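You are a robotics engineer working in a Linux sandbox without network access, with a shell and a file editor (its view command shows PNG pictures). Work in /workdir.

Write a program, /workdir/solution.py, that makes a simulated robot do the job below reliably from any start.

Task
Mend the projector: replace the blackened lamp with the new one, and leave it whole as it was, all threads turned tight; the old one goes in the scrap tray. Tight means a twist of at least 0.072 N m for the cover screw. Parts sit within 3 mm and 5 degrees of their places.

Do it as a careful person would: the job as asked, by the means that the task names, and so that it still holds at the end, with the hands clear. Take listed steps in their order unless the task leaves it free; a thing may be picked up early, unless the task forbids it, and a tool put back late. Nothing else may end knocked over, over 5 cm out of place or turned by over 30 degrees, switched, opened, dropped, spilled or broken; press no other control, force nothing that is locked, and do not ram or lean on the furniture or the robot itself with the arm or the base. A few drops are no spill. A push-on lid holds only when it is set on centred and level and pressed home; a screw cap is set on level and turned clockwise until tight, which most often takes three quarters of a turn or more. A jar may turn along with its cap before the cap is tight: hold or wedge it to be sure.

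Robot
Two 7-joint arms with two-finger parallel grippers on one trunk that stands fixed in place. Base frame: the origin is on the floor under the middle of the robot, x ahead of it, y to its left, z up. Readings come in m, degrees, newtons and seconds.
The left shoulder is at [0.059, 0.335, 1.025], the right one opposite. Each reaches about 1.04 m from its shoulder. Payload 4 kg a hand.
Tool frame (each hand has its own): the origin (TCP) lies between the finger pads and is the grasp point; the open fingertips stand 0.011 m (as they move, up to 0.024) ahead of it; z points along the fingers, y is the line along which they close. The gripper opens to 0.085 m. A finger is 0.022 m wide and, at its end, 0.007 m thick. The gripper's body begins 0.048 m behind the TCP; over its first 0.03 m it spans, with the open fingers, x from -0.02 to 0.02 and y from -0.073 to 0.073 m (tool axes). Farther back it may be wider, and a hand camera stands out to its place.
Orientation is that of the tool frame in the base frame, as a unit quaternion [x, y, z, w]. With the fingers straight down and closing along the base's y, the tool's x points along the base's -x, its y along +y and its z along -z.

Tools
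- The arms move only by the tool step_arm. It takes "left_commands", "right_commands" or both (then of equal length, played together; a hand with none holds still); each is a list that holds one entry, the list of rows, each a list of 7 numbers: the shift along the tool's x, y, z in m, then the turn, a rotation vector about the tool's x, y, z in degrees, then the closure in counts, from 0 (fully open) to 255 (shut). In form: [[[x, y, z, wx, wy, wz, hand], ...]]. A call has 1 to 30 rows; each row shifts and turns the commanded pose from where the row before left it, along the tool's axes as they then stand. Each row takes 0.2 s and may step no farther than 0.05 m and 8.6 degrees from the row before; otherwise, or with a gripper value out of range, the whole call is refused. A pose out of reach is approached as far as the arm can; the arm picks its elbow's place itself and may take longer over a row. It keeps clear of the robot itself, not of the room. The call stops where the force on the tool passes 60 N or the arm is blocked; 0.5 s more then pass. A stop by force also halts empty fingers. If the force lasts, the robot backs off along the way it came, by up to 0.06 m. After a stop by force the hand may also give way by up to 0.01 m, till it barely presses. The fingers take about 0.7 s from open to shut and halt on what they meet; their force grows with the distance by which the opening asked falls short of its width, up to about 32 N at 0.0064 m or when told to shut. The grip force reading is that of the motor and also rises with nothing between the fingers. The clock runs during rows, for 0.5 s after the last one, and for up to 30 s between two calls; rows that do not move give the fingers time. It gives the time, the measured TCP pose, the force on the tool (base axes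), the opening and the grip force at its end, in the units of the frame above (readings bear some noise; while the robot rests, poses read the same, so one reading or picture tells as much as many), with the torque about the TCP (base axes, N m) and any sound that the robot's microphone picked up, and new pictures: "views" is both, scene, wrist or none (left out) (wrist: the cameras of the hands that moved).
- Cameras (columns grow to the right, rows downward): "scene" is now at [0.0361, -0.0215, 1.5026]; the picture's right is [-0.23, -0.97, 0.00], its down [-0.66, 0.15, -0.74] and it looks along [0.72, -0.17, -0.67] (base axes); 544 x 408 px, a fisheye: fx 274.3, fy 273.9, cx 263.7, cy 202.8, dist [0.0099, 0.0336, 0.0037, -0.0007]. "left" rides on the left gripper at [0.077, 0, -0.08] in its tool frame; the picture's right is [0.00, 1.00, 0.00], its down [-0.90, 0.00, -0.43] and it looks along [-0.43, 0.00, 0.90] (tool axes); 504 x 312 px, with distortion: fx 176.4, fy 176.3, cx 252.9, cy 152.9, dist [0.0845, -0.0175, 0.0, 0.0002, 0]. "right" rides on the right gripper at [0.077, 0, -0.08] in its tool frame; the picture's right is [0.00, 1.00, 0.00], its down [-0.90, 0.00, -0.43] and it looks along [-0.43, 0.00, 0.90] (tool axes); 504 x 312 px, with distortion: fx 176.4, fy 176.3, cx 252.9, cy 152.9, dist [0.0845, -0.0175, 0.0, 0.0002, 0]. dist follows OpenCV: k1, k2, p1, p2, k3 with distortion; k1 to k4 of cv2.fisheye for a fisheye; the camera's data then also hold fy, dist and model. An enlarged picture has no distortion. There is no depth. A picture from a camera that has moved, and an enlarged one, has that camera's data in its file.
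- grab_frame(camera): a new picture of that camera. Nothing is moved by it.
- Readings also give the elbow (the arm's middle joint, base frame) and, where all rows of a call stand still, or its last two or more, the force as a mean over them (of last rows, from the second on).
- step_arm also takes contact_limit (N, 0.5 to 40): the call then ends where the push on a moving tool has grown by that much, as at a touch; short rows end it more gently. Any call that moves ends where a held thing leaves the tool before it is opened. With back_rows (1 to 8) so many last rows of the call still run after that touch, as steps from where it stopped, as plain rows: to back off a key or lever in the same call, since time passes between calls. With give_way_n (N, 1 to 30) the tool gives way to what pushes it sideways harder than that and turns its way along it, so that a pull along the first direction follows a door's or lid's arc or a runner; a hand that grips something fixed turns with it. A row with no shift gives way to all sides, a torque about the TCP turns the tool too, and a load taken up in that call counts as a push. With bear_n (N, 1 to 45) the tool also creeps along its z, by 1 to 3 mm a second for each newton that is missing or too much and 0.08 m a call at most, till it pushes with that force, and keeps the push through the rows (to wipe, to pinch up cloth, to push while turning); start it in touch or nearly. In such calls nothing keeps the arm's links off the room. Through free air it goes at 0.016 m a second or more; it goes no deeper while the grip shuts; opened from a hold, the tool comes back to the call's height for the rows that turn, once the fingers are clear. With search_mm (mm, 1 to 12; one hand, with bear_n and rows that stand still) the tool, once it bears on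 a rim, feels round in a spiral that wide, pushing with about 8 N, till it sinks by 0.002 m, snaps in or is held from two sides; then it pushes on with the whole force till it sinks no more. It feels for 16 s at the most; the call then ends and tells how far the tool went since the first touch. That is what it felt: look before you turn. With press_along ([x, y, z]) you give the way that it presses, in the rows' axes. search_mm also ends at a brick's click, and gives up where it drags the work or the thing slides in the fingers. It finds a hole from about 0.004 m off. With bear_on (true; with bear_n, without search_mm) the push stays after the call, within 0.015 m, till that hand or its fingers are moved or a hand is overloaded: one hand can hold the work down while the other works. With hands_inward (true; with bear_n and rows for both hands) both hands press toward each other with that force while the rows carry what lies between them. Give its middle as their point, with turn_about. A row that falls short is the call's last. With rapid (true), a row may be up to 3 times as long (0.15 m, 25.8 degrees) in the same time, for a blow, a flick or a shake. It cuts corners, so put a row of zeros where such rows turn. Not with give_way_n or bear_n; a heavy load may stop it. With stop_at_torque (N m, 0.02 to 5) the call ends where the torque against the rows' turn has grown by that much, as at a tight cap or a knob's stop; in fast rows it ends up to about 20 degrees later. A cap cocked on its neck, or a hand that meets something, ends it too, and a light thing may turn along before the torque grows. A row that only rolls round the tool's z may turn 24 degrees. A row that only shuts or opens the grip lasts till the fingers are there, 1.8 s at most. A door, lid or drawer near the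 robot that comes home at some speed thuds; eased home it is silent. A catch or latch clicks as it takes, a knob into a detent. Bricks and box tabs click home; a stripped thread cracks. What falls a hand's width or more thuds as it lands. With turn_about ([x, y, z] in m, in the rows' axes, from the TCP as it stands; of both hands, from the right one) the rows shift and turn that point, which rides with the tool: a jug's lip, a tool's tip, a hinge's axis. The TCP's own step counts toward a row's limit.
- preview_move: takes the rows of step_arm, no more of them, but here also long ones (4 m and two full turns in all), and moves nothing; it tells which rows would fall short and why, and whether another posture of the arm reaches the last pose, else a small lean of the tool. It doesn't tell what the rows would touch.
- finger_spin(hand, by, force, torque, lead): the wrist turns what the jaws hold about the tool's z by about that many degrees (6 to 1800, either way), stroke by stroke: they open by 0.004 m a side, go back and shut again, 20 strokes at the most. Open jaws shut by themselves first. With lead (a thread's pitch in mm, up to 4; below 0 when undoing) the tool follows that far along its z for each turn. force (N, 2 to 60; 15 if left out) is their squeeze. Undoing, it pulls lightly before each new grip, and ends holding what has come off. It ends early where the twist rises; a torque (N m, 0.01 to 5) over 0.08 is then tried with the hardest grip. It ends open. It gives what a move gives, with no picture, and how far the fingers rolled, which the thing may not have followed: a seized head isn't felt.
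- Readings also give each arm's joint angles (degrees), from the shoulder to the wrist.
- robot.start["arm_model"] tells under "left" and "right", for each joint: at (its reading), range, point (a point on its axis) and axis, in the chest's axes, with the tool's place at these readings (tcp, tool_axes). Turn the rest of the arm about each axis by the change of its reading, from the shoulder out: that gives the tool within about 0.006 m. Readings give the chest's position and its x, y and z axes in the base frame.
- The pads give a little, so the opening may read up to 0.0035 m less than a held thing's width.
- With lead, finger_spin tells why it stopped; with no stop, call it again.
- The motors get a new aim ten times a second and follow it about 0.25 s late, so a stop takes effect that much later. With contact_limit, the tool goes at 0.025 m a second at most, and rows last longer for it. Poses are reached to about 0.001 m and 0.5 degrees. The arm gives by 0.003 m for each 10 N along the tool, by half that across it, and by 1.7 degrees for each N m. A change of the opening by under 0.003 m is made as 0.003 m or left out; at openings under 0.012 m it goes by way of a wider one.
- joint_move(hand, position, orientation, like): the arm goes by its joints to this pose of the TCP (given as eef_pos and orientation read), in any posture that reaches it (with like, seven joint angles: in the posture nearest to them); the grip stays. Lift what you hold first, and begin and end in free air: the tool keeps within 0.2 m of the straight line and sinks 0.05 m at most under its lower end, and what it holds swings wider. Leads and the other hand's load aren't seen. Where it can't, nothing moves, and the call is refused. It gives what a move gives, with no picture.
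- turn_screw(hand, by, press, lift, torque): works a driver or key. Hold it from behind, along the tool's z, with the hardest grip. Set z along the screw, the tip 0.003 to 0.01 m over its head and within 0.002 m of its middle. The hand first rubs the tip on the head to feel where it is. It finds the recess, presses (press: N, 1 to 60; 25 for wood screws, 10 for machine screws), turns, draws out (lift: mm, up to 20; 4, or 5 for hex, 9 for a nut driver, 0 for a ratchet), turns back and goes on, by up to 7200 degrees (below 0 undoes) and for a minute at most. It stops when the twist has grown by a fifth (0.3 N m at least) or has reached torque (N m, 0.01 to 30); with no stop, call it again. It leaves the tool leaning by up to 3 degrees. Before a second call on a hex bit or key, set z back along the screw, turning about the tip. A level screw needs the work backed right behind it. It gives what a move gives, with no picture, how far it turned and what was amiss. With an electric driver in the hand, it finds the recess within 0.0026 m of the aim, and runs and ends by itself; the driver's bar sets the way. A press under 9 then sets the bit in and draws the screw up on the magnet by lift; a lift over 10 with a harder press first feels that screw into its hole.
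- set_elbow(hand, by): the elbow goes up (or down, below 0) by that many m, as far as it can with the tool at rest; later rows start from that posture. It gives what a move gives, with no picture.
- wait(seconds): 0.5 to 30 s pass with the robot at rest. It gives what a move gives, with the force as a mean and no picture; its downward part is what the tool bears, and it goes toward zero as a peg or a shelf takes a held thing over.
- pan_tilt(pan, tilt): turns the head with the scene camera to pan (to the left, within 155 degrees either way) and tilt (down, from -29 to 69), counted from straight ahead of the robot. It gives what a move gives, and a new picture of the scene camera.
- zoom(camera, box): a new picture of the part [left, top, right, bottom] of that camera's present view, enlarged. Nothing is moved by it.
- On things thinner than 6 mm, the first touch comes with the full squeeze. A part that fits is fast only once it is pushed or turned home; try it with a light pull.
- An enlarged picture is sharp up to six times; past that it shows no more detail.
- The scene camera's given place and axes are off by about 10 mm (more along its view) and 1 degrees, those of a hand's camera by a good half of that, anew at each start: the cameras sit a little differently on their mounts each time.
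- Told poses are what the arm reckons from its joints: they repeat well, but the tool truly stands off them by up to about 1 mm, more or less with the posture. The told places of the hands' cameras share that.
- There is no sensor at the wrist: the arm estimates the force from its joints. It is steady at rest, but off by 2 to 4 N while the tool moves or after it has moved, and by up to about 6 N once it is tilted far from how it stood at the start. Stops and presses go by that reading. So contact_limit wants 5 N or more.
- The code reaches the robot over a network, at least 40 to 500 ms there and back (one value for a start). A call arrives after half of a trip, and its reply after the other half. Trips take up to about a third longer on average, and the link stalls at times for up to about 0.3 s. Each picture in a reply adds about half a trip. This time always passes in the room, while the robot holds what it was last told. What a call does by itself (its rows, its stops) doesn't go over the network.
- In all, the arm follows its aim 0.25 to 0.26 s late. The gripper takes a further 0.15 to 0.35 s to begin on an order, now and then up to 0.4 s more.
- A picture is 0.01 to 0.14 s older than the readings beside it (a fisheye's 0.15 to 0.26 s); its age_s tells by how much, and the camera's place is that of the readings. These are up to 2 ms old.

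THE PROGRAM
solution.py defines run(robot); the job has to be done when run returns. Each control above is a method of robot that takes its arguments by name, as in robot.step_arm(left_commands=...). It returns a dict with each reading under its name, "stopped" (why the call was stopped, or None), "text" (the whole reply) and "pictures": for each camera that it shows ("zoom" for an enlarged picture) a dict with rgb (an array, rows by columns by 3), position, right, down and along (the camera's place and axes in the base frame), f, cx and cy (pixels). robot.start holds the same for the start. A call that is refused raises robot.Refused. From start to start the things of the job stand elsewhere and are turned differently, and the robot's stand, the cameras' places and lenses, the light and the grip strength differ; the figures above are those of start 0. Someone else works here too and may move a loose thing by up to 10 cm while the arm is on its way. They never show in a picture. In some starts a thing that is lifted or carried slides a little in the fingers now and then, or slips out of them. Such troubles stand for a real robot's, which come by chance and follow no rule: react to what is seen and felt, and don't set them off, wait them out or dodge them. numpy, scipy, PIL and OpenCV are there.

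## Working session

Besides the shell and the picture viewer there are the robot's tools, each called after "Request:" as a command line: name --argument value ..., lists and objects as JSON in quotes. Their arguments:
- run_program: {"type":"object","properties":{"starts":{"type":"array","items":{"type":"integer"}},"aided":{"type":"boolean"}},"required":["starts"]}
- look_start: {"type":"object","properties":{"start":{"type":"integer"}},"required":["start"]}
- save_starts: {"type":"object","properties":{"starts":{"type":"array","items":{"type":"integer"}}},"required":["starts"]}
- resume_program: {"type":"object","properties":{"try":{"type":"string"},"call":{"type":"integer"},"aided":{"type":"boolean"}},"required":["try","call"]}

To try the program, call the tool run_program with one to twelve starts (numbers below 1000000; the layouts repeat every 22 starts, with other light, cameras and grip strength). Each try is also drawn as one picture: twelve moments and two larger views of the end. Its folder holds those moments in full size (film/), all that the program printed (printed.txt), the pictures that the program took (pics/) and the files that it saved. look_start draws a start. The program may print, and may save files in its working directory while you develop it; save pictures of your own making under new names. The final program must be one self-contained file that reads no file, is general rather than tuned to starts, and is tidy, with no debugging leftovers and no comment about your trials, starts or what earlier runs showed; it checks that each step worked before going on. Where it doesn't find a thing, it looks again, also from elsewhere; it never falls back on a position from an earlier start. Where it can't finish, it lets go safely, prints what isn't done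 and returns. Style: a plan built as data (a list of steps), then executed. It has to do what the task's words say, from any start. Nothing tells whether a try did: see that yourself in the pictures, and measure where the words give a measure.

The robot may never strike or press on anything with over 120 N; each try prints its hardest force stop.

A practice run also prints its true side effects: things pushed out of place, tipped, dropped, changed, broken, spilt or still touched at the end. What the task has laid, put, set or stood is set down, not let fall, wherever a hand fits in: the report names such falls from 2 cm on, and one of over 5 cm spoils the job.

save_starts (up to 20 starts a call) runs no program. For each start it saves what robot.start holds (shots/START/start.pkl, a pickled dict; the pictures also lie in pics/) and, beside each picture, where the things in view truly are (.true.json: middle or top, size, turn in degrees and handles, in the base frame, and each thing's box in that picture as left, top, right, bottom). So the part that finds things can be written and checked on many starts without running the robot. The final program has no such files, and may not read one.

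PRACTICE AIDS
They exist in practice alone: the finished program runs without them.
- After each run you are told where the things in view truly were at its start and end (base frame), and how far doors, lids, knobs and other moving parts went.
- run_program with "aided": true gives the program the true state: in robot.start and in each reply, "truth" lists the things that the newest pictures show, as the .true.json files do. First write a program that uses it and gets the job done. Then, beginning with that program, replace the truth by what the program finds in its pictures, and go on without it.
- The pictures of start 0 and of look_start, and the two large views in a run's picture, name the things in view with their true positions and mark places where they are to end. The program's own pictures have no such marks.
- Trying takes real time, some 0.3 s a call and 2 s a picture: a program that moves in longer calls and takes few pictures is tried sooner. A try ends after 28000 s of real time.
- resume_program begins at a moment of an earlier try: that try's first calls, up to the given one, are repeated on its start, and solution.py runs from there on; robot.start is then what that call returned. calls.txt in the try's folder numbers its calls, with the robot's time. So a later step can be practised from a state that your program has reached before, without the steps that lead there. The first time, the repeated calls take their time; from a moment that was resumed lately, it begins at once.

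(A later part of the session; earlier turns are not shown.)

```bash
cd /workdir; cat src/40_bench.py
```

```text
# ---------------------------------------------------------------------------------------------------- the bench

FAIR_MATCH, CLEAR_MATCH, SURE_MATCH = 0.45, 0.6, 0.75
ROOMY = 0.02
WORK_AREA = 0.48  # round the projector; farther out there may be a wall
ROBOT_AREA = 0.4  # round the trunk
ALL_ROUND, HALF_ROUND = range(0, 360, 15), range(-90, 90, 10)
SLANTS = (30, 45, 15)
UPRIGHT_LEANS = (0, 5, -5, 10, -10, 15, -15, 20, -20, 25, -25)
# Where the left hand overlooks the table, mirrored for the right one: heading, tilt, roll, x, y and height.
LOOKOUTS = [(10, 17, 0, 0.53, 0.2, 0.32), (-25, 25, 180, 0.585, 0.09, 0.35), (5, 25, 180, 0.637, 0.385, 0.35)]

Option = namedtuple("Option", "cost arm pose hold", defaults=[None] * 3)


class HeldFast(Trouble):
    """A part does not come away under a light pull."""


def cheapest(options, trouble):
    option = min(options, key=lambda option: option.cost, default=Option(np.inf))
    if option.cost == np.inf:
        raise Trouble(trouble)
    return option


def clearance(boxes, obstacles):
    """The least gap between two sets of boxes, up to ROOMY."""
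    low, high = boxes.min(axis=1)[:, None], boxes.max(axis=1)[:, None]
    apart = np.maximum(low - obstacles.max(axis=1), obstacles.min(axis=1) - high).max(axis=2)
    return min([ROOMY] + [gap_between(boxes[i], obstacles[k]) for i, k in np.argwhere(apart < ROOMY)])


def grasps(part, pose, hold):
    """The poses of a hand that holds the part where it rests, each with a cost."""
    if is_upright(pose):
        headings, leans = yaw_of(pose) + np.array(ALL_ROUND if part.is_round(pose) else (0, 180)), UPRIGHT_LEANS
    else:
        headings, leans = bearing(pose[:3, 2]) + np.array(hold.headings), hold.leans
    floor = min(apply(pose, shape.points)[:, 2].min() for shape in part.shapes) + hold.floor_gap
    for (rank, lean), heading in product(enumerate(leans), headings):
        hand = pointing(heading, lean, 180)
        along = hand[:3, 2]
        tips = apply(pose, hold.height * Z) + PAD_DEPTH * along
        tips += along * max(floor + 0.011 * abs(hand[2, 0]) - tips[2], 0) / along[2]
        yield 0.4 * rank, shifted(hand, tips - fingertips_ahead(hold.width) * along)


class Bench:
    """Keeps track of where the things are, looks for them and carries them about."""

    def __init__(self, robot):
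        self.head, self.arms = Head(robot), [Arm(robot, "left", 1), Arm(robot, "right", -1)]
        self.at_work = None
        self.table = 0.75  # a usual height, till the projector has been seen
        self.bad_spots = []  # where a part was to be set down, but no table was felt
        lamp_stances = [resting(0.004, [0]), resting(0.014, range(0, 360, 20), 90)]
        self.projector = Part("projector", PROJECTOR, [resting(DECK_HEIGHT, ALL_ROUND)])
        self.leaflet = Part("leaflet", LEAFLET, [resting(0.137, ALL_ROUND, -60)])
        self.tray = Part("scrap tray", TRAY, [resting(0, HALF_ROUND)])
        self.driver = Part("screwdriver", DRIVER, [resting(0.0155, ALL_ROUND, 83.5)], BY_HANDLE, BY_HANDLE_ANYHOW)
        self.new_lamp = Part("new lamp", [*LAMP_ENDS, lathe(BULB, LIGHT)], lamp_stances, BY_BULB, BY_BASE)
        self.old_lamp = Part("blackened lamp", [*LAMP_ENDS, lathe(BULB, DARK)], lamp_stances, BY_BULB, BY_BASE)
        self.shield = Part("heat shield", SHIELD, [resting(0.004, [0]), resting(0.022, range(0, 360, 20), 90)],
                           BY_SLEEVE)
        self.cover = Part("cover", COVER, [resting(0.009, HALF_ROUND)], BY_SIDES)
        self.pegs = Part("pair of pegs", PEGS, [resting(0.02, ALL_ROUND)])
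        self.fitted = [self.old_lamp, self.shield, self.cover]
        self.parts = [self.projector, self.leaflet, self.tray, self.driver, self.new_lamp, self.pegs, *self.fitted]
        self.screws = [Screw(Socket(self.projector, MM * np.array([*post, 0]) + COVER_TOP * Z, THREAD_LENGTH),
                             Socket(self.pegs, MM * np.array([*spot, 0]), 0)) for post, spot in zip(POSTS, PEG_SPOTS)]

    # Going about.

    def rest(self, arm):
        if arm.is_tangled():
            arm.turn_joints(EASY_JOINTS)
        arm.travel(arm.chain.pose(EASY_JOINTS), self.table + 0.25)

    def make_way(self):
        if self.at_work:
            self.rest(self.at_work)
        self.at_work = None

    def go(self, arm, pose):
        """One arm works at a time: the other one first goes out of its way."""
        if self.at_work is not arm or arm.is_tangled():
            self.make_way()
        self.at_work = arm
        arm.travel(pose, self.table + 0.25)
        arm.raise_elbow()

    def recover(self):
        """After a mishap: open an empty hand and lift it straight up, clear of everything."""
        for arm in self.arms:
            if not arm.held:
                arm.open_to(min(arm.opening + 0.012, FULL_OPENING))
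            if arm.pose[2, 3] < self.table + 0.24:
                arm.feel_to(shifted(arm.pose, 0.03 * Z), limit=20)
                arm.move(arm.drawn_in(shifted(arm.pose, (self.table + 0.25 - arm.pose[2, 3]) * Z)))
            if not arm.held:
                arm.open_to(FULL_OPENING)

    def holder(self, part):
        return next((arm for arm in self.arms if arm.held is part), None)

    def usable_arms(self):
        return [arm for arm in self.arms if arm.held] or self.arms

    def known(self, *but):
        return [part for part in self.parts if part.pose is not None and part not in but]

    def obstacles(self, *but):
        return np.reshape([box for part in self.known(*but) for box in part.boxes(part.pose)], (-1, 8, 3))

    def middle_of_work(self):
        return np.array([0.68, 0, self.table] if self.projector.pose is None
                        else [*self.projector.centre[:2], self.table])

    def effort(self, arm, pose, opening, obstacles, least_gap=0.003, rise=HOVER):
        """What it costs to bring the hand down to the pose: infinity where that is out of reach or too tight."""
        strain = arm.strain(pose) + arm.strain(shifted(pose, rise * Z))
        if strain == np.inf:
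            return np.inf
        boxes = apply(pose, [shape.box for shape in HAND + fingers(opening)])
        astray = (abs(boxes[..., 1]) > 0.5) & (level_distance(boxes, self.middle_of_work()) > WORK_AREA + 0.14)
        if boxes[..., 2].min() < self.table or astray.any() or (arm.side * boxes[..., 1]).min() < -0.26:
            return np.inf
        gap = min(clearance(boxes, obstacles), boxes[:len(HAND), :, 2].min() - self.table - 0.008)
        return strain + 3 * (1 - gap / ROOMY) if gap > least_gap else np.inf

    # Finding things.

    def note(self, part, pose):
        if part is self.cover and pose[:3, 0] @ self.projector.pose[:3, 0] < 0:
            pose = pose @ turn(180 * Z)  # it looks the same from both ends
        part.pose = pose
        if part is self.projector:
            self.table = pose[2, 3] - DECK_HEIGHT
            for inner in self.fitted:
                inner.pose = pose

    def note_table(self, height):
        """Take the table's height from a touch, which is surer than a match."""
        for thing in (self.pegs, self.projector):
            thing.give = 0
            self.note(thing, shifted(thing.pose, (height + (thing.stances[0].pose - thing.pose)[2, 3]) * Z))

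    def marks(self, part, close):
        """The shapes by which the part is known, from close by or from afar."""
        if part is self.pegs:
            tops = [full if screw.socket is screw.peg else empty
                    for screw, full, empty in zip(self.screws, FULL_PEGS, EMPTY_PEGS)]
            return PEGS + tops + (BOARD_CORNER if close else BOARD)
        if part is not self.projector:
            return part.shapes
        return (DECK if close else PROJECTOR) + (COVER if self.cover in self.fitted else [])

    def what_hides(self, part):
        but = [part, self.tray, *([self.cover] if part is self.projector and self.cover in self.fitted else [])]
        return [(other.shapes, other.pose) for other in self.known(*but)]

    def with_what_hides(self, view, part):
        view.in_the_way += self.what_hides(part)
        view.in_the_way += [(arm.held.shapes, arm.pose @ arm.grip) for arm in self.arms if arm.held]
        return view

    def viewpoint(self, part, pose, point, away, slants):
        """The easiest hand pose for a clear look at a point of the part, from that far and at one of the slants."""
        obstacles, hiding, options = self.obstacles(), self.what_hides(part), []
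        for arm, heading, slant in product(self.usable_arms(), ALL_ROUND, slants):
            eye, hand = point - away * pointing(heading, slant)[:3, 2], pointing(heading, slant + 10, 180)
            hand = shifted(hand, eye - apply(hand, arm.mount[:3, 3]))
            cost = self.effort(arm, hand, FULL_OPENING, obstacles, rise=0) + slants.index(slant)
            if cost < np.inf:
                cost += 2 * distance(arm.pose[:3, 3], eye) + abs(arm.posture(hand).twist - arm.twist) / 180
                options.append(Option(cost + 6 * (1 - part.share_in_sight(pose, eye, hiding)), arm, hand))
        return cheapest(options, f"no hand can look at the {part.name}")

    def examine(self, arm, part, guess, doubt=0.02):
        """Match the part in an enlarged picture of where it is thought to be."""
        middle, radius = apply(guess, part.middle), part.radius
        if part is self.projector:
            middle, radius = apply(guess, 0.04 * Z), 0.06
        view = self.with_what_hides(arm.look(middle, radius + 0.6 * doubt), part)
        guesses = [turned_about(guess, middle, angle * Z) for angle in ([0] if part.is_round(guess) else [0, -7, 7])]
        if not is_upright(part.stances[-1].pose):
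            guesses += part.poses_at([*middle[:2], self.table])
        return locate(view, self.marks(part, True), guesses, doubt, part.slack)

    def verify(self, part, guesses):
        """Take a hand's camera close to each of the guesses, till one of them proves to be the part."""
        found = []
        for guess in guesses:
            if best(found).score > SURE_MATCH:
                break
            try:
                _, arm, pose, _ = self.viewpoint(part, guess, apply(guess, part.middle), part.radius + 0.22, SLANTS)
            except Trouble:
                continue
            self.go(arm, pose)
            found.append(self.examine(arm, part, self.examine(arm, part, guess, 0.045).pose))
        if best(found).score > CLEAR_MATCH:
            self.note(part, best(found).pose)
        return best(found).score > CLEAR_MATCH

    def lookouts(self, arm):
        return [shifted(pointing(heading * arm.side, tilt, roll), (x, y * arm.side, self.table + height))
                for heading, tilt, roll, x, y, height in LOOKOUTS]

    def overviews(self):
        """Sets of pictures of the table: first from the head, then from the hands, the nearest lookout first."""
        self.make_way()
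        yield self.head.overview(self.middle_of_work())
        stops = [(arm, pose) for arm in self.usable_arms() for pose in self.lookouts(arm)]
        for arm, pose in sorted(stops, key=lambda stop: distance(stop[1][:3, 3], self.middle_of_work())):
            self.go(arm, pose)
            yield arm.overview()

    def sight(self, part, views):
        radius = WORK_AREA + (0.3 if self.projector.pose is None else 0)
        views = [self.with_what_hides(view, part) for view in views]
        found = sightings(views, part, self.marks(part, False), self.middle_of_work(), radius)
        return [match for match in found if level_distance(match.pose[:3, 3], 0) > ROBOT_AREA]

    def search(self, part):
        for views in self.overviews():
            if self.verify(part, [match.pose for match in self.sight(part, views)[:3] if match.score > FAIR_MATCH]):
                return
        raise Trouble(f"found no {part.name}")

    def find(self, part):
        """A part that has got lost may have dropped back to where it came from, into its seat, or on the table."""
        if part.pose is None and not self.holder(part):
            likely = []
            if part.lost_at is not None:
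                likely = [pose for pose in (part.origin, self.projector.pose)
                          if level_distance(apply(pose, part.middle), part.lost_at) < 0.03]
                likely += part.places([[*part.lost_at[:2], self.table]], part.stances[0], [yaw_of(part.origin)])
            if not self.verify(part, likely):
                self.search(part)

    def confirm(self, arm, part):
        """Make sure of where the part is: someone may have moved it."""
        match = self.examine(arm, part, part.pose)
        if match.score > CLEAR_MATCH:
            self.note(part, match.pose)
        elif not self.verify(part, [part.pose]):
            self.search(part)

    def approach(self, thing, plan, lookout):
        """Go and look at the thing from the lookout for the planned option; plan anew if it is elsewhere."""
        for _ in range(4):
            option, expected = plan(), thing.pose
            self.go(option.arm, lookout(option))
            self.confirm(option.arm, thing)
            if is_near(expected, thing.pose, 0.012, 10):
                self.go(option.arm, lookout(option))
                return option._replace(pose=thing.pose @ inverse(expected) @ option.pose)
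        raise Trouble(f"the {thing.name} is not where it was seen")

    def free_places(self, part, stance, yaws):
        """Poses of the part near the projector where the table or the board is bare all under it, best first."""
        def has_room(place):
            cells = (np.vstack(part.boxes(place)) + apply(place, part.middle) - 2 * spots[0, 0]) / (2 * cell)
            return pick_up_pixels(room, cells[:, 0] + 1j * cells[:, 1]).min() > part.radius / 2

        cell, centre, found = 0.005, self.middle_of_work(), []
        spots = spots_round(centre, WORK_AREA + 0.07, cell)
        self.make_way()
        self.head.face(centre)
        view = self.head.look(centre, WORK_AREA + 0.1)
        away = {thing: level_distance(spots, thing.centre) - thing.radius for thing in self.known(self.leaflet)}
        room = cell * np.max([bare_room(view, spots, (away[thing] > 0) & (away[thing] < 0.05))
                              for thing in (self.projector, self.tray, self.driver) if thing in away], axis=0)
        apart = np.min([gaps for thing, gaps in away.items() if thing is not part]
                       + [level_distance(spots, bad) - 0.03 for bad in self.bad_spots], axis=0)
        out = level_distance(spots, centre)
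        merit = np.minimum(room, 0.08) + 0.5 * np.minimum(apart, 0.14) - 0.1 * out
        for arm in self.usable_arms():
            left = (out < WORK_AREA) & (np.minimum(room, apart) > 0.04)
            left &= abs(level_distance(spots, arm.shoulder) - 0.56) < 0.14
            for _ in range(8):
                if left.any():
                    found.append((merit[left].max(), spots[left][merit[left].argmax()]))
                    left &= level_distance(spots, found[-1][1]) > 0.04
        found.sort(key=lambda pair: -pair[0])
        return list(filter(has_room, part.places([spot for _, spot in found], stance, yaws)))

    # Carrying things.  A place is a pose of the part, relative to an anchor, or in the base frame without one.

    def choose_place(self, arm, part, hold, grip, anchor, places):
        base = np.eye(4) if anchor is None else anchor.pose
        obstacles = self.obstacles(part, self.tray, *(self.fitted if anchor is self.projector else []))
        options = [Option(self.effort(arm, base @ place @ inverse(grip), hold.opening, obstacles, hold.least_gap)
                          + rank / len(places), arm, base @ place) for rank, place in enumerate(places)]
        return min(options, key=lambda option: option.cost, default=Option(np.inf))

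    def choose_grasp(self, part, pose, anchor, places):
        """The easiest way to take the part from the pose to one of the places.  Other holds are a last resort."""
        obstacles = self.obstacles(part)
        options = [Option(10 * rank + cost + self.effort(arm, hand, hold.opening, obstacles, hold.least_gap),
                          arm, hand, hold)
                   for rank, hold in enumerate(part.holds[:1] if is_upright(pose) else part.holds)
                   for cost, hand in grasps(part, pose, hold) for arm in self.arms]
        chosen, tried = Option(np.inf), 0
        for cost, arm, hand, hold in sorted(options, key=lambda option: option.cost):
            if cost >= chosen.cost or tried > 20:
                break
            cost += self.choose_place(arm, part, hold, inverse(hand) @ pose, anchor, places).cost
            tried += cost < np.inf
            if cost < chosen.cost:
                chosen = Option(cost, arm, hand, hold)
        return chosen

    def can_carry(self, part, anchor, places):
        arm = self.holder(part)
        if arm:
            return self.choose_place(arm, part, arm.hold, arm.grip, anchor, places).cost < np.inf
        return self.choose_grasp(part, part.pose, anchor, places).cost < np.inf

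    def seize(self, part, anchor, places):
        """Close the fingers on the part, with a grip that suits one of the places.  Returns the arm and the hold."""
        def plan():
            return cheapest([self.choose_grasp(part, part.pose, anchor, places or [part.pose])],
                            f"no hand can take the {part.name} to its place")

        self.find(part)
        _, arm, grasp, hold = self.approach(self.projector if part in self.fitted else part, plan,
                                            lambda option: shifted(option.pose, HOVER * Z))
        arm.open_to(hold.opening)
        arm.move(shifted(grasp, 0.05 * Z))
        if arm.feel_to(shifted(grasp, 0.004 * Z)) and not arm.is_at(grasp, 0.008, 2):
            raise Trouble(f"something is in the way of the fingers at the {part.name}")
        for higher in (0, 0.002, 0.004):  # the fingers may close on the holder that the part lies in
            arm.open_to(hold.opening)
            arm.settle(shifted(grasp, higher * Z))
            arm.open_to(0)
            if arm.opening < hold.width + 0.004:
                break
        if not -0.005 < arm.opening - hold.width < 0.004:
            raise Trouble(f"the fingers did not get the {part.name}")
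        return arm, hold

    def take(self, part, anchor, places):
        """Pick the part up, unless it is in a hand already, and return the arm."""
        if self.holder(part):
            return self.holder(part)
        arm, hold = self.seize(part, anchor, places)
        grasp, fitted = arm.pose, self.fitted
        arm.held, arm.hold, arm.grip, part.origin, part.pose = part, hold, inverse(grasp) @ part.pose, part.pose, None
        self.fitted = [inner for inner in fitted if inner is not part]
        if arm.feel_to(shifted(grasp, 0.025 * Z), 0.003, 14 if part is self.cover else 30):
            arm.held, part.pose, self.fitted = None, part.origin, fitted
            arm.feel_to(grasp)
            raise HeldFast(f"the {part.name} is still held fast")
        arm.move(shifted(grasp, HOVER * Z))
        return arm

    def put(self, arm, anchor, places):
        """Set the held part down on the best of the places, let go and look whether it is there."""
        part = arm.held

        def plan():
            return cheapest([self.choose_place(arm, part, arm.hold, arm.grip, anchor, places)],
                            f"no place for the {part.name}")

        def hand_at(place, lift):
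            return shifted(place @ inverse(arm.grip), lift * Z)

        def beside(option):
            hand = hand_at(option.pose, HOVER + part.radius - 0.02)
            return arm.drawn_in(shifted(hand, -1.2 * part.radius * unit(hand[:3, 0] * [1, 1, 0])))

        arm.check_grip()
        if anchor is None:
            place = plan().pose
            self.go(arm, hand_at(place, HOVER))
        else:
            place = self.approach(anchor, plan, beside).pose
        arm.move(hand_at(place, HOVER))
        arm.check_grip()
        arm.move(hand_at(place, HOVER))
        touched = arm.feel_to(hand_at(place, 0.022))
        if not touched:
            arm.settle(hand_at(place, 0.018))
        pressing = arm.pressing(10)
        touched = touched or arm.touch_down(0.033)
        if anchor is self.projector:
            self.push_home(arm, place, pressing)
        elif not touched or arm.holds_over(place, 0.012):
            self.bad_spots.append(place[:3, 3])
            raise Trouble(f"the {part.name} does not rest on the table")
        self.let_go(arm)
        if anchor is self.projector:
            self.check_seat(arm, part)
        else:
            self.confirm(arm, part)

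    def let_go(self, arm):
        part = arm.give_up()
        part.pose = arm.pose @ arm.grip
        if is_upright(part.pose):
            part.pose = turned_about(part.pose, part.pose[:3, 3], swing_between(part.pose[:3, 2], Z))
        arm.release(arm.hold)

    def push_home(self, arm, seat, pressing):
        """Press the held part down; if it then stands on the rim, feel it into its seat."""
        arm.play(arm.still() * 4, **pressing)
        if arm.holds_over(seat, 0.003) and arm.height_over(seat) < 0.018:
            arm.play(arm.still() * 3, search_mm=4, **pressing)
        if arm.holds_over(seat, 0.003):
            raise Trouble(f"the {arm.held.name} does not go into its seat")

    def check_seat(self, arm, part):
        """Look whether the part stands in its seat, and not higher up."""
        others = self.fitted
        self.fitted = others + [part]
        self.confirm(arm, self.projector)
        view = self.with_what_hides(arm.look(part.centre, part.radius + 0.012), part)
        match = best(fit([view], part.shapes, shifted(part.pose, lift * Z), freedom((0.5, 0.5, 1), (0, 0, 0)))
                     for lift in (0, 0.006, 0.013))
        if match.score < FAIR_MATCH or match.pose[2, 3] - part.pose[2, 3] > 0.004:
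            self.fitted, part.pose = others, None if match.score < FAIR_MATCH else match.pose
            raise Trouble(f"the {part.name} is not in its seat")

    def carry(self, part, anchor, places):
        self.put(self.take(part, anchor, places), anchor, places)
```

```bash
cd /workdir; cat src/50_job.py
```

```text
# ---------------------------------------------------------------------------------------------------- the job

LOOSEN, TIGHTEN = 1, -1  # the way a screw turns, seen from above
BIT_OFFSET = -11.5  # from a screw's slots to the heading of a hand whose driver fits them
LEADS = (10, 22, 10, 34, 10)  # round by round, the driver is set on this far short of the slots and turned into them
ENOUGH_TURN = 24  # with the driver: this frees a tight screw, and takes a snug one well past the twist asked for
STROKE, RISE_PER_STROKE = 270, 0.000525  # with the fingers
UPRIGHT_REACH, LONGEST_SLIDE = 0.69, 0.035  # from a shoulder to a screw; of the projector on the table
EVERY_WAY = range(0, 360, 30)
# The driver's tip is rubbed over a screw's head in this spiral, in millimetres, till it drops into the recess.
RUB = [(reach * np.cos(at), 0.6 * reach * np.sin(at), 0)
       for reach, at in zip(np.interp(range(26), (0, 16, 21, 24), (0.5, 2.2, 2.2, 0)), 0.9 * np.arange(26))]
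# The driver is gripped from the side, so the hand has to swing round the screw.  It sets out from one of these
# postures: to pass on the arm's outside, on its inside, or straight ahead, with the elbow out and the wrist bent back.
GATEWAYS = [(-4, 20, 1, 89, -38, 66, -90), (35, 20, 2, 90, 37, 64, 92), (-32, 45, -94, 99, -108, -64, -54)]

# The hand comes over the screw with the entry heading, goes round to the start, and swings through the angle.
Swing = namedtuple("Swing", "merit gateway entry start angle")


def pinch(head, floor, heading, lean):
    """The pose of a hand that has a screw's head between the lowest corners of its fingers, which touch the floor."""
    hand = pointing(heading, lean, 180)
    depth = (head[2] - floor) / (hand[2, 0] - hand[2, 2])
    return shifted(hand, head - apply(hand, [depth - 0.011, 0, fingertips_ahead(BY_HEAD.width) - depth]))


class Job(Bench):
    def __init__(self, robot):
        super().__init__(robot)
        self.driver_home = None

    def hole_of(self, screw):
        return apply(self.projector.pose, screw.hole.mouth)

    # The steps of the plan.

    def get_ready(self):
        self.withdraw()
        for arm in self.arms:
            elsewhere = self.lookouts(arm)
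            while not arm.calibrate():
                if not elsewhere:
                    raise Trouble(f"the {arm.name} camera does not show its fingers clearly")
                self.go(arm, elsewhere.pop(0))

    def survey(self):
        self.mind_the_leaflet()
        self.search(self.projector)
        self.make_way()
        self.head.calibrate(self.marks(self.projector, False), self.projector.pose)
        self.mind_the_leaflet()
        for part in (self.tray, self.driver, self.new_lamp, self.pegs):
            self.search(part)

    def bring_projector_near(self):
        """The fingertips can only turn a screw from straight above: slide the projector if one is too far out."""
        ways = [min(((arm.shoulder - self.hole_of(screw)) * [1, 1, 0] for arm in self.arms), key=np.linalg.norm)
                for screw in self.screws]
        way = max(ways, key=np.linalg.norm)
        pull = unit(way) * np.clip(np.linalg.norm(way) - UPRIGHT_REACH, 0, LONGEST_SLIDE)
        goal = shifted(self.projector.pose, pull)
        room = clearance(np.array(self.projector.boxes(goal)), self.obstacles(self.projector, *self.fitted))
        if np.linalg.norm(pull) > 0.01 and room > 0.005:
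            arm, hold = self.seize(self.cover, None, [])
            start = arm.pose[:3, 3]
            arm.feel_to(shifted(arm.pose, pull), 0.002, 25)
            self.note(self.projector, shifted(self.projector.pose, (arm.pose[:3, 3] - start) * [1, 1, 0]))
            arm.release(hold)
            self.confirm(arm, self.projector)

    def stand_ready(self, name):
        """See to it that the part stands upright, where a hand can take it to its seat."""
        part = getattr(self, name)
        for _ in range(4):
            self.find(part)
            upright = is_upright(part.origin if self.holder(part) else part.pose)
            if upright and self.can_carry(part, self.projector, self.seats(part)):
                return
            self.move_to_free_spot(part)
        raise Trouble(f"the {part.name} cannot be stood up within reach")

    def drive_screws(self, way):
        """Turn both screws with the driver, till their slots are seen to have gone round far enough."""
        leads = list(LEADS)
        while True:
            self.put_driver_back()
            to_do = [screw for screw in self.screws if not self.is_driven(screw, way)]
            if not to_do:
                return
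            if not leads:
                raise Trouble("the driver does not turn the screws")
            arm, lead = self.take_driver(), leads.pop(0)
            for screw in to_do:
                self.drive(arm, screw, way, lead)

    def undo_screw(self, number):
        height = 0
        for _ in range(4):
            strokes = max(round((THREAD_LENGTH - height) / RISE_PER_STROKE), 0) + 2
            height, kept_hold = self.spin(self.screws[number], LOOSEN, [STROKE] * strokes)
            if kept_hold and height > 0.85 * THREAD_LENGTH:
                return
        raise Trouble("the screw does not come up")

    def park_screw(self, number):
        screw = self.screws[number]
        try:
            self.move_screw(screw, screw.peg)
        except HeldFast:
            self.recover()
            self.spin(screw, LOOSEN, [STROKE] * 4)
            raise

    def set_aside(self, name):
        part = getattr(self, name)
        self.find(part)
        if self.holder(part) or level_distance(part.centre, self.projector.pose[:3, 3]) < 0.05:
            yaws = yaw_of(self.projector.pose) + np.array([0, 30, -30, 60, -60])
            self.carry(part, None, self.free_places(part, part.stances[0], yaws))

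    def scrap_old_lamp(self):
        lamp, spots = self.old_lamp, [0 * X, 0.025 * X, -0.025 * X]
        self.find(lamp)
        if not self.is_in_tray(lamp):
            standing = is_upright(lamp.origin if self.holder(lamp) else lamp.pose)
            self.carry(lamp, self.tray, lamp.places(spots, lamp.stances[0 if standing else 1], ALL_ROUND))
        if not self.is_in_tray(lamp):
            raise Trouble("the blackened lamp is not in the tray")

    def fit_part(self, name):
        part = getattr(self, name)
        if part not in self.fitted:
            self.stand_ready(name)
            self.carry(part, self.projector, self.seats(part))

    def fit_screw(self, number):
        self.move_screw(self.screws[number], self.screws[number].hole)

    def run_screw_in(self, number):
        """Spin the screw in, till it is down and the fingers slip on it."""
        screw = self.screws[number]
        for strokes in (7, 3, 3, 3):
            if self.spin(screw, TIGHTEN, [STROKE] * strokes)[0] < 0.0008:
                before = self.slots_of(screw)
                kept_hold = self.spin(screw, TIGHTEN, [225])[1]
                if kept_hold and abs(wrapped(self.slots_of(screw) - before, 90)) < 12:
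                    return
        raise Trouble("the screw does not go down")

    def withdraw(self):
        for arm in self.arms:
            self.rest(arm)
        self.at_work = None

    def put_away(self):
        self.put_driver_back()
        for arm in self.arms:
            if arm.held:
                self.move_to_free_spot(arm.held)

    def empty_hands(self):
        """The last resort: lower what is held to where it came from, or else straight down, and let go."""
        for arm in self.arms:
            if arm.held and arm.touch_down(arm.pose[2, 3] - self.table):
                self.let_go(arm)

    # The loose parts.

    def mind_the_leaflet(self):
        """Note where the leaflet stands, if there is one: it is in the way, and it has pictures of the parts."""
        self.leaflet.pose = None
        match = best(self.sight(self.leaflet, next(self.overviews())))
        if match.score > SURE_MATCH:
            self.leaflet.pose = match.pose

    def seats(self, part):
        return [turn(yaw * Z) for yaw in ([0] if part is self.cover else ALL_ROUND)]

    def is_in_tray(self, part):
        return part.pose is not None and all(abs(apply(inverse(self.tray.pose), part.centre)) < (0.06, 0.04, 0.04))

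    def move_to_free_spot(self, part):
        """Stand the part on a free spot; if no grip allows that, lay it there so that the next grip will."""
        def upright(place):
            return part.places([[*apply(place, part.middle)[:2], self.table]], part.stances[0], EVERY_WAY)

        places = self.free_places(part, part.stances[0], EVERY_WAY)
        if self.can_carry(part, None, places):
            self.carry(part, None, places)
        else:
            self.lay_on_the_way(part, upright)

    def lay_on_the_way(self, part, goals):
        """Lay the part on a free place from which a new grip can take it on; goals gives the poses to go on to."""
        onward = [(self.choose_grasp(part, place, None, goals(place)).cost, place)
                  for place in self.free_places(part, part.stances[-1], EVERY_WAY)]
        for most in (2, 4, 8, 16):
            places = [place for cost, place in onward if cost < most]
            if self.can_carry(part, None, places):
                break
        self.carry(part, None, places)

    def take_driver(self):
        """Pick up the screwdriver; first move the new lamp away, if it stands too close for the fingers."""
        self.find(self.driver)
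        self.find(self.new_lamp)
        if level_distance(self.new_lamp.centre, apply(self.driver.pose, BY_HANDLE.height * Z)) < 0.08:
            self.move_to_free_spot(self.new_lamp)
        arm = self.take(self.driver, None, [])
        if self.driver_home is None:
            self.driver_home = self.driver.origin
        return arm

    def put_driver_back(self):
        """Lay it where it was found; if it has swung in the fingers, one end may have to touch down first."""
        home = self.driver_home
        if home is not None:
            handle, across = apply(home, BY_HANDLE.height * Z), unit(np.cross(home[:3, 2], Z))
            places = [turned_about(home, handle, tilt * across) for tilt in (0, 6, -6, 12, 18)]
            self.find(self.driver)
            if not self.can_carry(self.driver, None, places):
                self.lay_on_the_way(self.driver, lambda place: places)
            self.carry(self.driver, None, places)
            self.driver_home = None

    # The screws.

    def see_head(self, arm, pose):
        """The match for the slots of an upright screw near the pose."""
        guesses = [pose @ turn(angle * Z) for angle in range(0, 90, 6)]
        return locate(arm.look(apply(pose, HEAD_HEIGHT * Z), 0.01), CROSS, guesses, 0.002,
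                      lambda guess: freedom((1, 1, 0), (0, 0, 4)))

    def over_socket(self, arm, socket, grip):
        """The easiest pose for a hand that holds a screw with that grip in the socket."""
        def option(yaw):
            hand = socket.pose @ turn(yaw * Z) @ inverse(grip)
            cost = self.effort(arm, hand, BY_HEAD.opening, obstacles, rise=0.04)
            return Option(cost + abs(arm.posture(hand).twist) / 180, arm, hand)

        obstacles = self.obstacles(socket.thing, *(self.fitted if socket.thing is self.projector else []))
        return min(map(option, ALL_ROUND), key=lambda option: option.cost)

    def short_of_socket(self, option):
        return shifted(option.pose, 0.03 * (Z - unit(option.pose[:3, 0] * [1, 1, 0])))

    def take_screw(self, screw, goal):
        """Pinch the screw out of its socket, with a lean of the hand that also suits the goal.  Returns the arm."""
        def plan():
            options = []
            for arm, (rank, lean) in product(self.arms, enumerate(BY_HEAD.leans)):
                grip = inverse(pinch(BY_HEAD.height * Z, -socket.rise, 0, lean))
                cost, _, hand, _ = self.over_socket(arm, socket, grip)
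                options.append(Option(cost + self.over_socket(arm, goal, grip).cost + 0.4 * rank, arm, hand))
            return cheapest(options, "no hand can take the screw to its place")

        socket = screw.socket
        _, arm, grasp, _ = self.approach(socket.thing, plan, self.short_of_socket)
        seen = self.check_socket(arm, screw)
        grasp = shifted(grasp, (seen - socket.pose)[:3, 3])
        arm.open_to(BY_HEAD.opening)
        arm.move(shifted(grasp, 0.015 * Z))
        arm.settle(shifted(grasp, 0.008 * Z))
        if not arm.touch_down(0.02) or not arm.is_at(grasp, 0.003, 3):
            raise Trouble("the fingertips do not come down beside the screw")
        higher = (arm.pose - grasp)[2, 3]
        arm.open_to(0)
        if not 0.003 < arm.opening < BY_HEAD.opening - 0.002:
            raise Trouble("the fingers did not get the screw")
        self.note_table(self.table + higher)
        grasp, grip = arm.pose, inverse(arm.pose) @ shifted(seen, higher * Z)
        arm.held, arm.hold, arm.grip, screw.socket = screw, BY_HEAD, shifted(grip, -grip[1, 3] * Y), None
        if arm.feel_to(shifted(grasp, 0.012 * Z), 0.002, 20):
            arm.held, screw.socket = None, socket
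            arm.feel_to(grasp)
            raise HeldFast("the screw is still held fast")
        return arm

    def move_screw(self, screw, goal):
        def plan():
            return cheapest([self.over_socket(arm, goal, arm.grip)], "no way to bring the screw to its place")

        def is_outside():
            return arm.height_over(goal.pose) + goal.rise > 0.0048

        if screw.socket is goal:
            return
        arm = self.holder(screw) or self.take_screw(screw, goal)
        option = self.approach(goal.thing, plan, self.short_of_socket)
        arm.move(shifted(option.pose, 0.015 * Z))
        arm.settle(shifted(option.pose, (0.009 - goal.rise) * Z))
        pressing = arm.pressing(8)
        arm.touch_down(0.018)
        if is_outside():
            arm.play(arm.still() * 3, search_mm=2, **pressing)
        if is_outside():
            raise Trouble("the screw does not go into its hole")
        arm.give_up().socket = goal
        arm.open_to(BY_HEAD.opening)
        arm.feel_to(shifted(arm.pose, 0.01 * Z), 0.002)
        arm.move(self.short_of_socket(option))
        arm.open_to(FULL_OPENING)
        self.confirm(arm, goal.thing)
        self.check_socket(arm, screw)

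    def check_socket(self, arm, screw):
        """Look whether the screw stands in its socket, and return its pose."""
        match = self.see_head(arm, screw.socket.pose)
        if match.score < FAIR_MATCH:
            screw.socket = None
            raise Trouble("the screw is not in its hole")
        return match.pose

    def slots_of(self, screw):
        """Look straight down into the screw's head, and return the bearing of its slots."""
        def plan():
            return self.viewpoint(self.projector, self.projector.pose, self.hole_of(screw), 0.155, (0,))

        arm = self.approach(self.projector, plan, lambda option: option.pose).arm
        match = self.see_head(arm, self.projector.pose @ frame(screw.hole.mouth))
        if match.score < 0.3:
            raise Trouble("the slots of the screw cannot be made out")
        return yaw_of(inverse(self.projector.pose) @ match.pose)

    def is_driven(self, screw, way):
        if way * screw.driven < ENOUGH_TURN:
            before, screw.slots = screw.slots, self.slots_of(screw)
            if before is not None:
                screw.driven += way * (wrapped(way * (screw.slots - before) - 30, 90) + 30)
        return way * screw.driven >= ENOUGH_TURN

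    def spin(self, screw, way, strokes):
        """Turn the screw with the fingertips.  Returns its height over its seat, and whether they kept hold of it."""
        def plan():
            hole, options = self.hole_of(screw), []
            for arm, tilt in product(self.arms, np.arange(0, 12, 0.5)):
                hand = pointing(arm.bearing_to(hole), tilt, 180)
                hand = shifted(hand, hole - fingertips_ahead(0) * hand[:3, 2])
                options.append(Option(arm.strain(hand) + arm.strain(shifted(hand, 0.012 * Z)) + 5 * tilt, arm, hand))
            return cheapest(options, "no hand reaches the screw")

        def feel(pose):
            """The height at which the shut fingertips touch something near the pose."""
            arm.open_to(0)
            arm.move(shifted(pose, 0.013 * Z))
            if not arm.touch_down(0.025):
                raise Trouble("the cover is not where it was seen")
            touched = arm.pose[2, 3]
            arm.move(shifted(pose, 0.013 * Z))
            return touched

        _, arm, hand, _ = self.approach(self.projector, plan, lambda at: at.arm.drawn_in(shifted(at.pose, 0.035 * Z)))
        top = feel(shifted(hand, 0.021 * unit(apply(self.projector.pose, COVER_TOP * Z) - self.hole_of(screw))))
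        arm.move(shifted(hand, 0.013 * Z))
        if screw.seated is None:
            screw.seated = feel(hand) - top
        screw.slots, screw.driven = None, 0
        over_cover = 0.0009 - 0.005 * np.hypot(*hand[:2, 2])
        grasp = shifted(hand, (top + over_cover - hand[2, 3]) * Z) @ turn(way * STROKE / 2 * Z)
        arm.open_to(0.017)
        arm.roll_to(grasp, way)
        arm.feel_to(shifted(grasp, MM * Z), 0.002)
        arm.settle(grasp)
        for angle in strokes:
            arm.open_to(0)
            if arm.opening > 0.003:
                arm.roll_to(grasp @ turn(-way * angle * Z), -way)
            kept_hold = arm.opening > 0.003
            arm.open_to(0.017)
            arm.roll_to(grasp, way)
            if not kept_hold:
                break
        arm.move(shifted(grasp, 0.012 * Z))
        arm.roll_to(hand, -way)
        height = feel(hand) - top - screw.seated
        arm.move(arm.drawn_in(shifted(hand, 0.035 * Z)))
        arm.open_to(FULL_OPENING)
        return height, kept_hold

    def driver_over(self, arm, screw, heading, lift):
        """The pose of a hand with that heading whose driver stands upright, that far over the screw."""
        hand = pointing(heading, 68)
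        hand = turn(swing_between(hand[:3, :3] @ arm.grip[:3, 2], Z)) @ hand
        return shifted(hand, self.hole_of(screw) + (HEAD_HEIGHT + lift) * Z - apply(hand, arm.grip[:3, 3]))

    def short_of_cover(self, arm, heading):
        """The pose in which a hand with that heading has a good look at the cover."""
        hand = pointing(heading, 35)
        eye = apply(self.projector.pose, COVER_TOP * Z) - 0.2 * hand[:3, 2]
        return shifted(hand, eye - apply(hand, arm.mount[:3, 3]))

    def swing_room(self, arm, screw, gateway, entry):
        """The headings that the hand can go round to from the entry, in rising order, and the joints at each."""
        def is_clear(heading):
            hand = self.driver_over(arm, screw, heading, 0)
            boxes = apply(hand, [shape.box for shape in HAND])
            return (arm.side * apply(hand, -WRIST_TO_TCP * Z)[1] > -0.15 and arm.posture(hand).reach < 0.72
                    and clearance(boxes, obstacles) > 0.002)

        obstacles, lookout, room = self.obstacles(), self.short_of_cover(arm, entry), {}
        way_in = line(arm.chain.pose(gateway), lookout, 0.02)
        way_in += line(lookout, self.driver_over(arm, screw, entry, 0), 0.01)
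        course = arm.chain.course(gateway, way_in, 5)
        for step in (-3, 3) if len(course) == len(way_in) else ():
            headings = list(takewhile(is_clear, entry + step * np.arange(40)))
            poses = (self.driver_over(arm, screw, heading, 0) for heading in headings)
            room.update(zip(headings, arm.chain.course(course[-1], poses, 5)))
        return np.array(sorted(room)), np.array([room[heading] for heading in sorted(room)])

    def best_swing(self, arm, screw, way, lead):
        """The swing that takes the driver into the slots and farthest on, with the least haste in the joints."""
        radial, swings = arm.bearing_to(self.hole_of(screw)), []
        aligned = radial + wrapped(yaw_of(self.projector.pose) + screw.slots + BIT_OFFSET - radial, 90)
        for gateway, offset in product(GATEWAYS, (0, -25, 25)):
            pose = arm.chain.pose(gateway)
            entry = radial + bearing(pose[:3, 2]) - arm.bearing_to(pose[:3, 3]) + offset
            headings, joints = self.swing_room(arm, screw, gateway, entry)
            for fits in aligned + np.array([-90, 0, 90]) if len(headings) else ():
                start, end = np.clip([fits - way * lead, fits + way * min(45, 65 - lead)], *headings[[0, -1]])
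                if way * (fits - start) > -3 and way * (end - fits) > 8:
                    haste = abs(np.diff(joints[abs(2 * headings - start - end) < abs(end - start) + 6], axis=0)).max()
                    merit = way * (end - fits) + min(way * (fits - start), 10) - haste - 0.02 * abs(start - entry)
                    swings.append(Swing(merit, gateway, entry, start, end - start))
        if not swings:
            raise Trouble("there is no room to swing the driver round the screw")
        return max(swings, key=lambda swing: swing.merit)

    def drive(self, arm, screw, way, lead):
        """Set the upright driver on the screw, rub its tip into the recess, and swing the hand round it."""
        def go_round(heading):
            arm.play(arm.rows(arc(arm.pose, self.hole_of(screw), wrapped(heading - bearing(arm.pose[:3, 2])), 5)))

        arm.check_grip()
        _, gateway, entry, start, angle = self.best_swing(arm, screw, way, lead)
        expected, lookout = self.projector.pose, self.short_of_cover(arm, entry)
        arm.turn_joints(gateway)
        arm.move(lookout)
        self.confirm(arm, self.projector)
        if not (is_near(expected, self.projector.pose, 0.012, 10) and arm.is_at(lookout, 0.02, 6)):
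            raise Trouble("the projector is not where it was seen")
        arm.move(self.driver_over(arm, screw, entry, 0.025))
        try:
            go_round(start)
            arm.check_grip()
            arm.move(self.driver_over(arm, screw, start, 0.008))
            arm.settle(self.driver_over(arm, screw, start, 0.004))
            pressing = arm.pressing(6)
            arm.touch_down(0.01, 5)
            tip = apply(arm.pose, arm.grip[:3, 3])
            rub = [shifted(arm.pose, MM * apply(turn(start * Z), at)) for at in RUB]
            arm.play(arm.still() * 2 + arm.rows(rub), **pressing)
            swing = arc(arm.pose, tip, angle, 2.5)
            arm.play(arm.rows(swing[:len(arm.chain.course(arm.joints, swing, 2))]), **pressing)
            arm.play(arm.rows(arc(arm.pose, tip, -way * 5, 2.5)))
        finally:
            arm.feel_to(shifted(arm.pose, 0.012 * Z), 0.002, 30)
            arm.move(shifted(arm.pose, 0.02 * Z))
            go_round(entry)
            arm.move(lookout)
```

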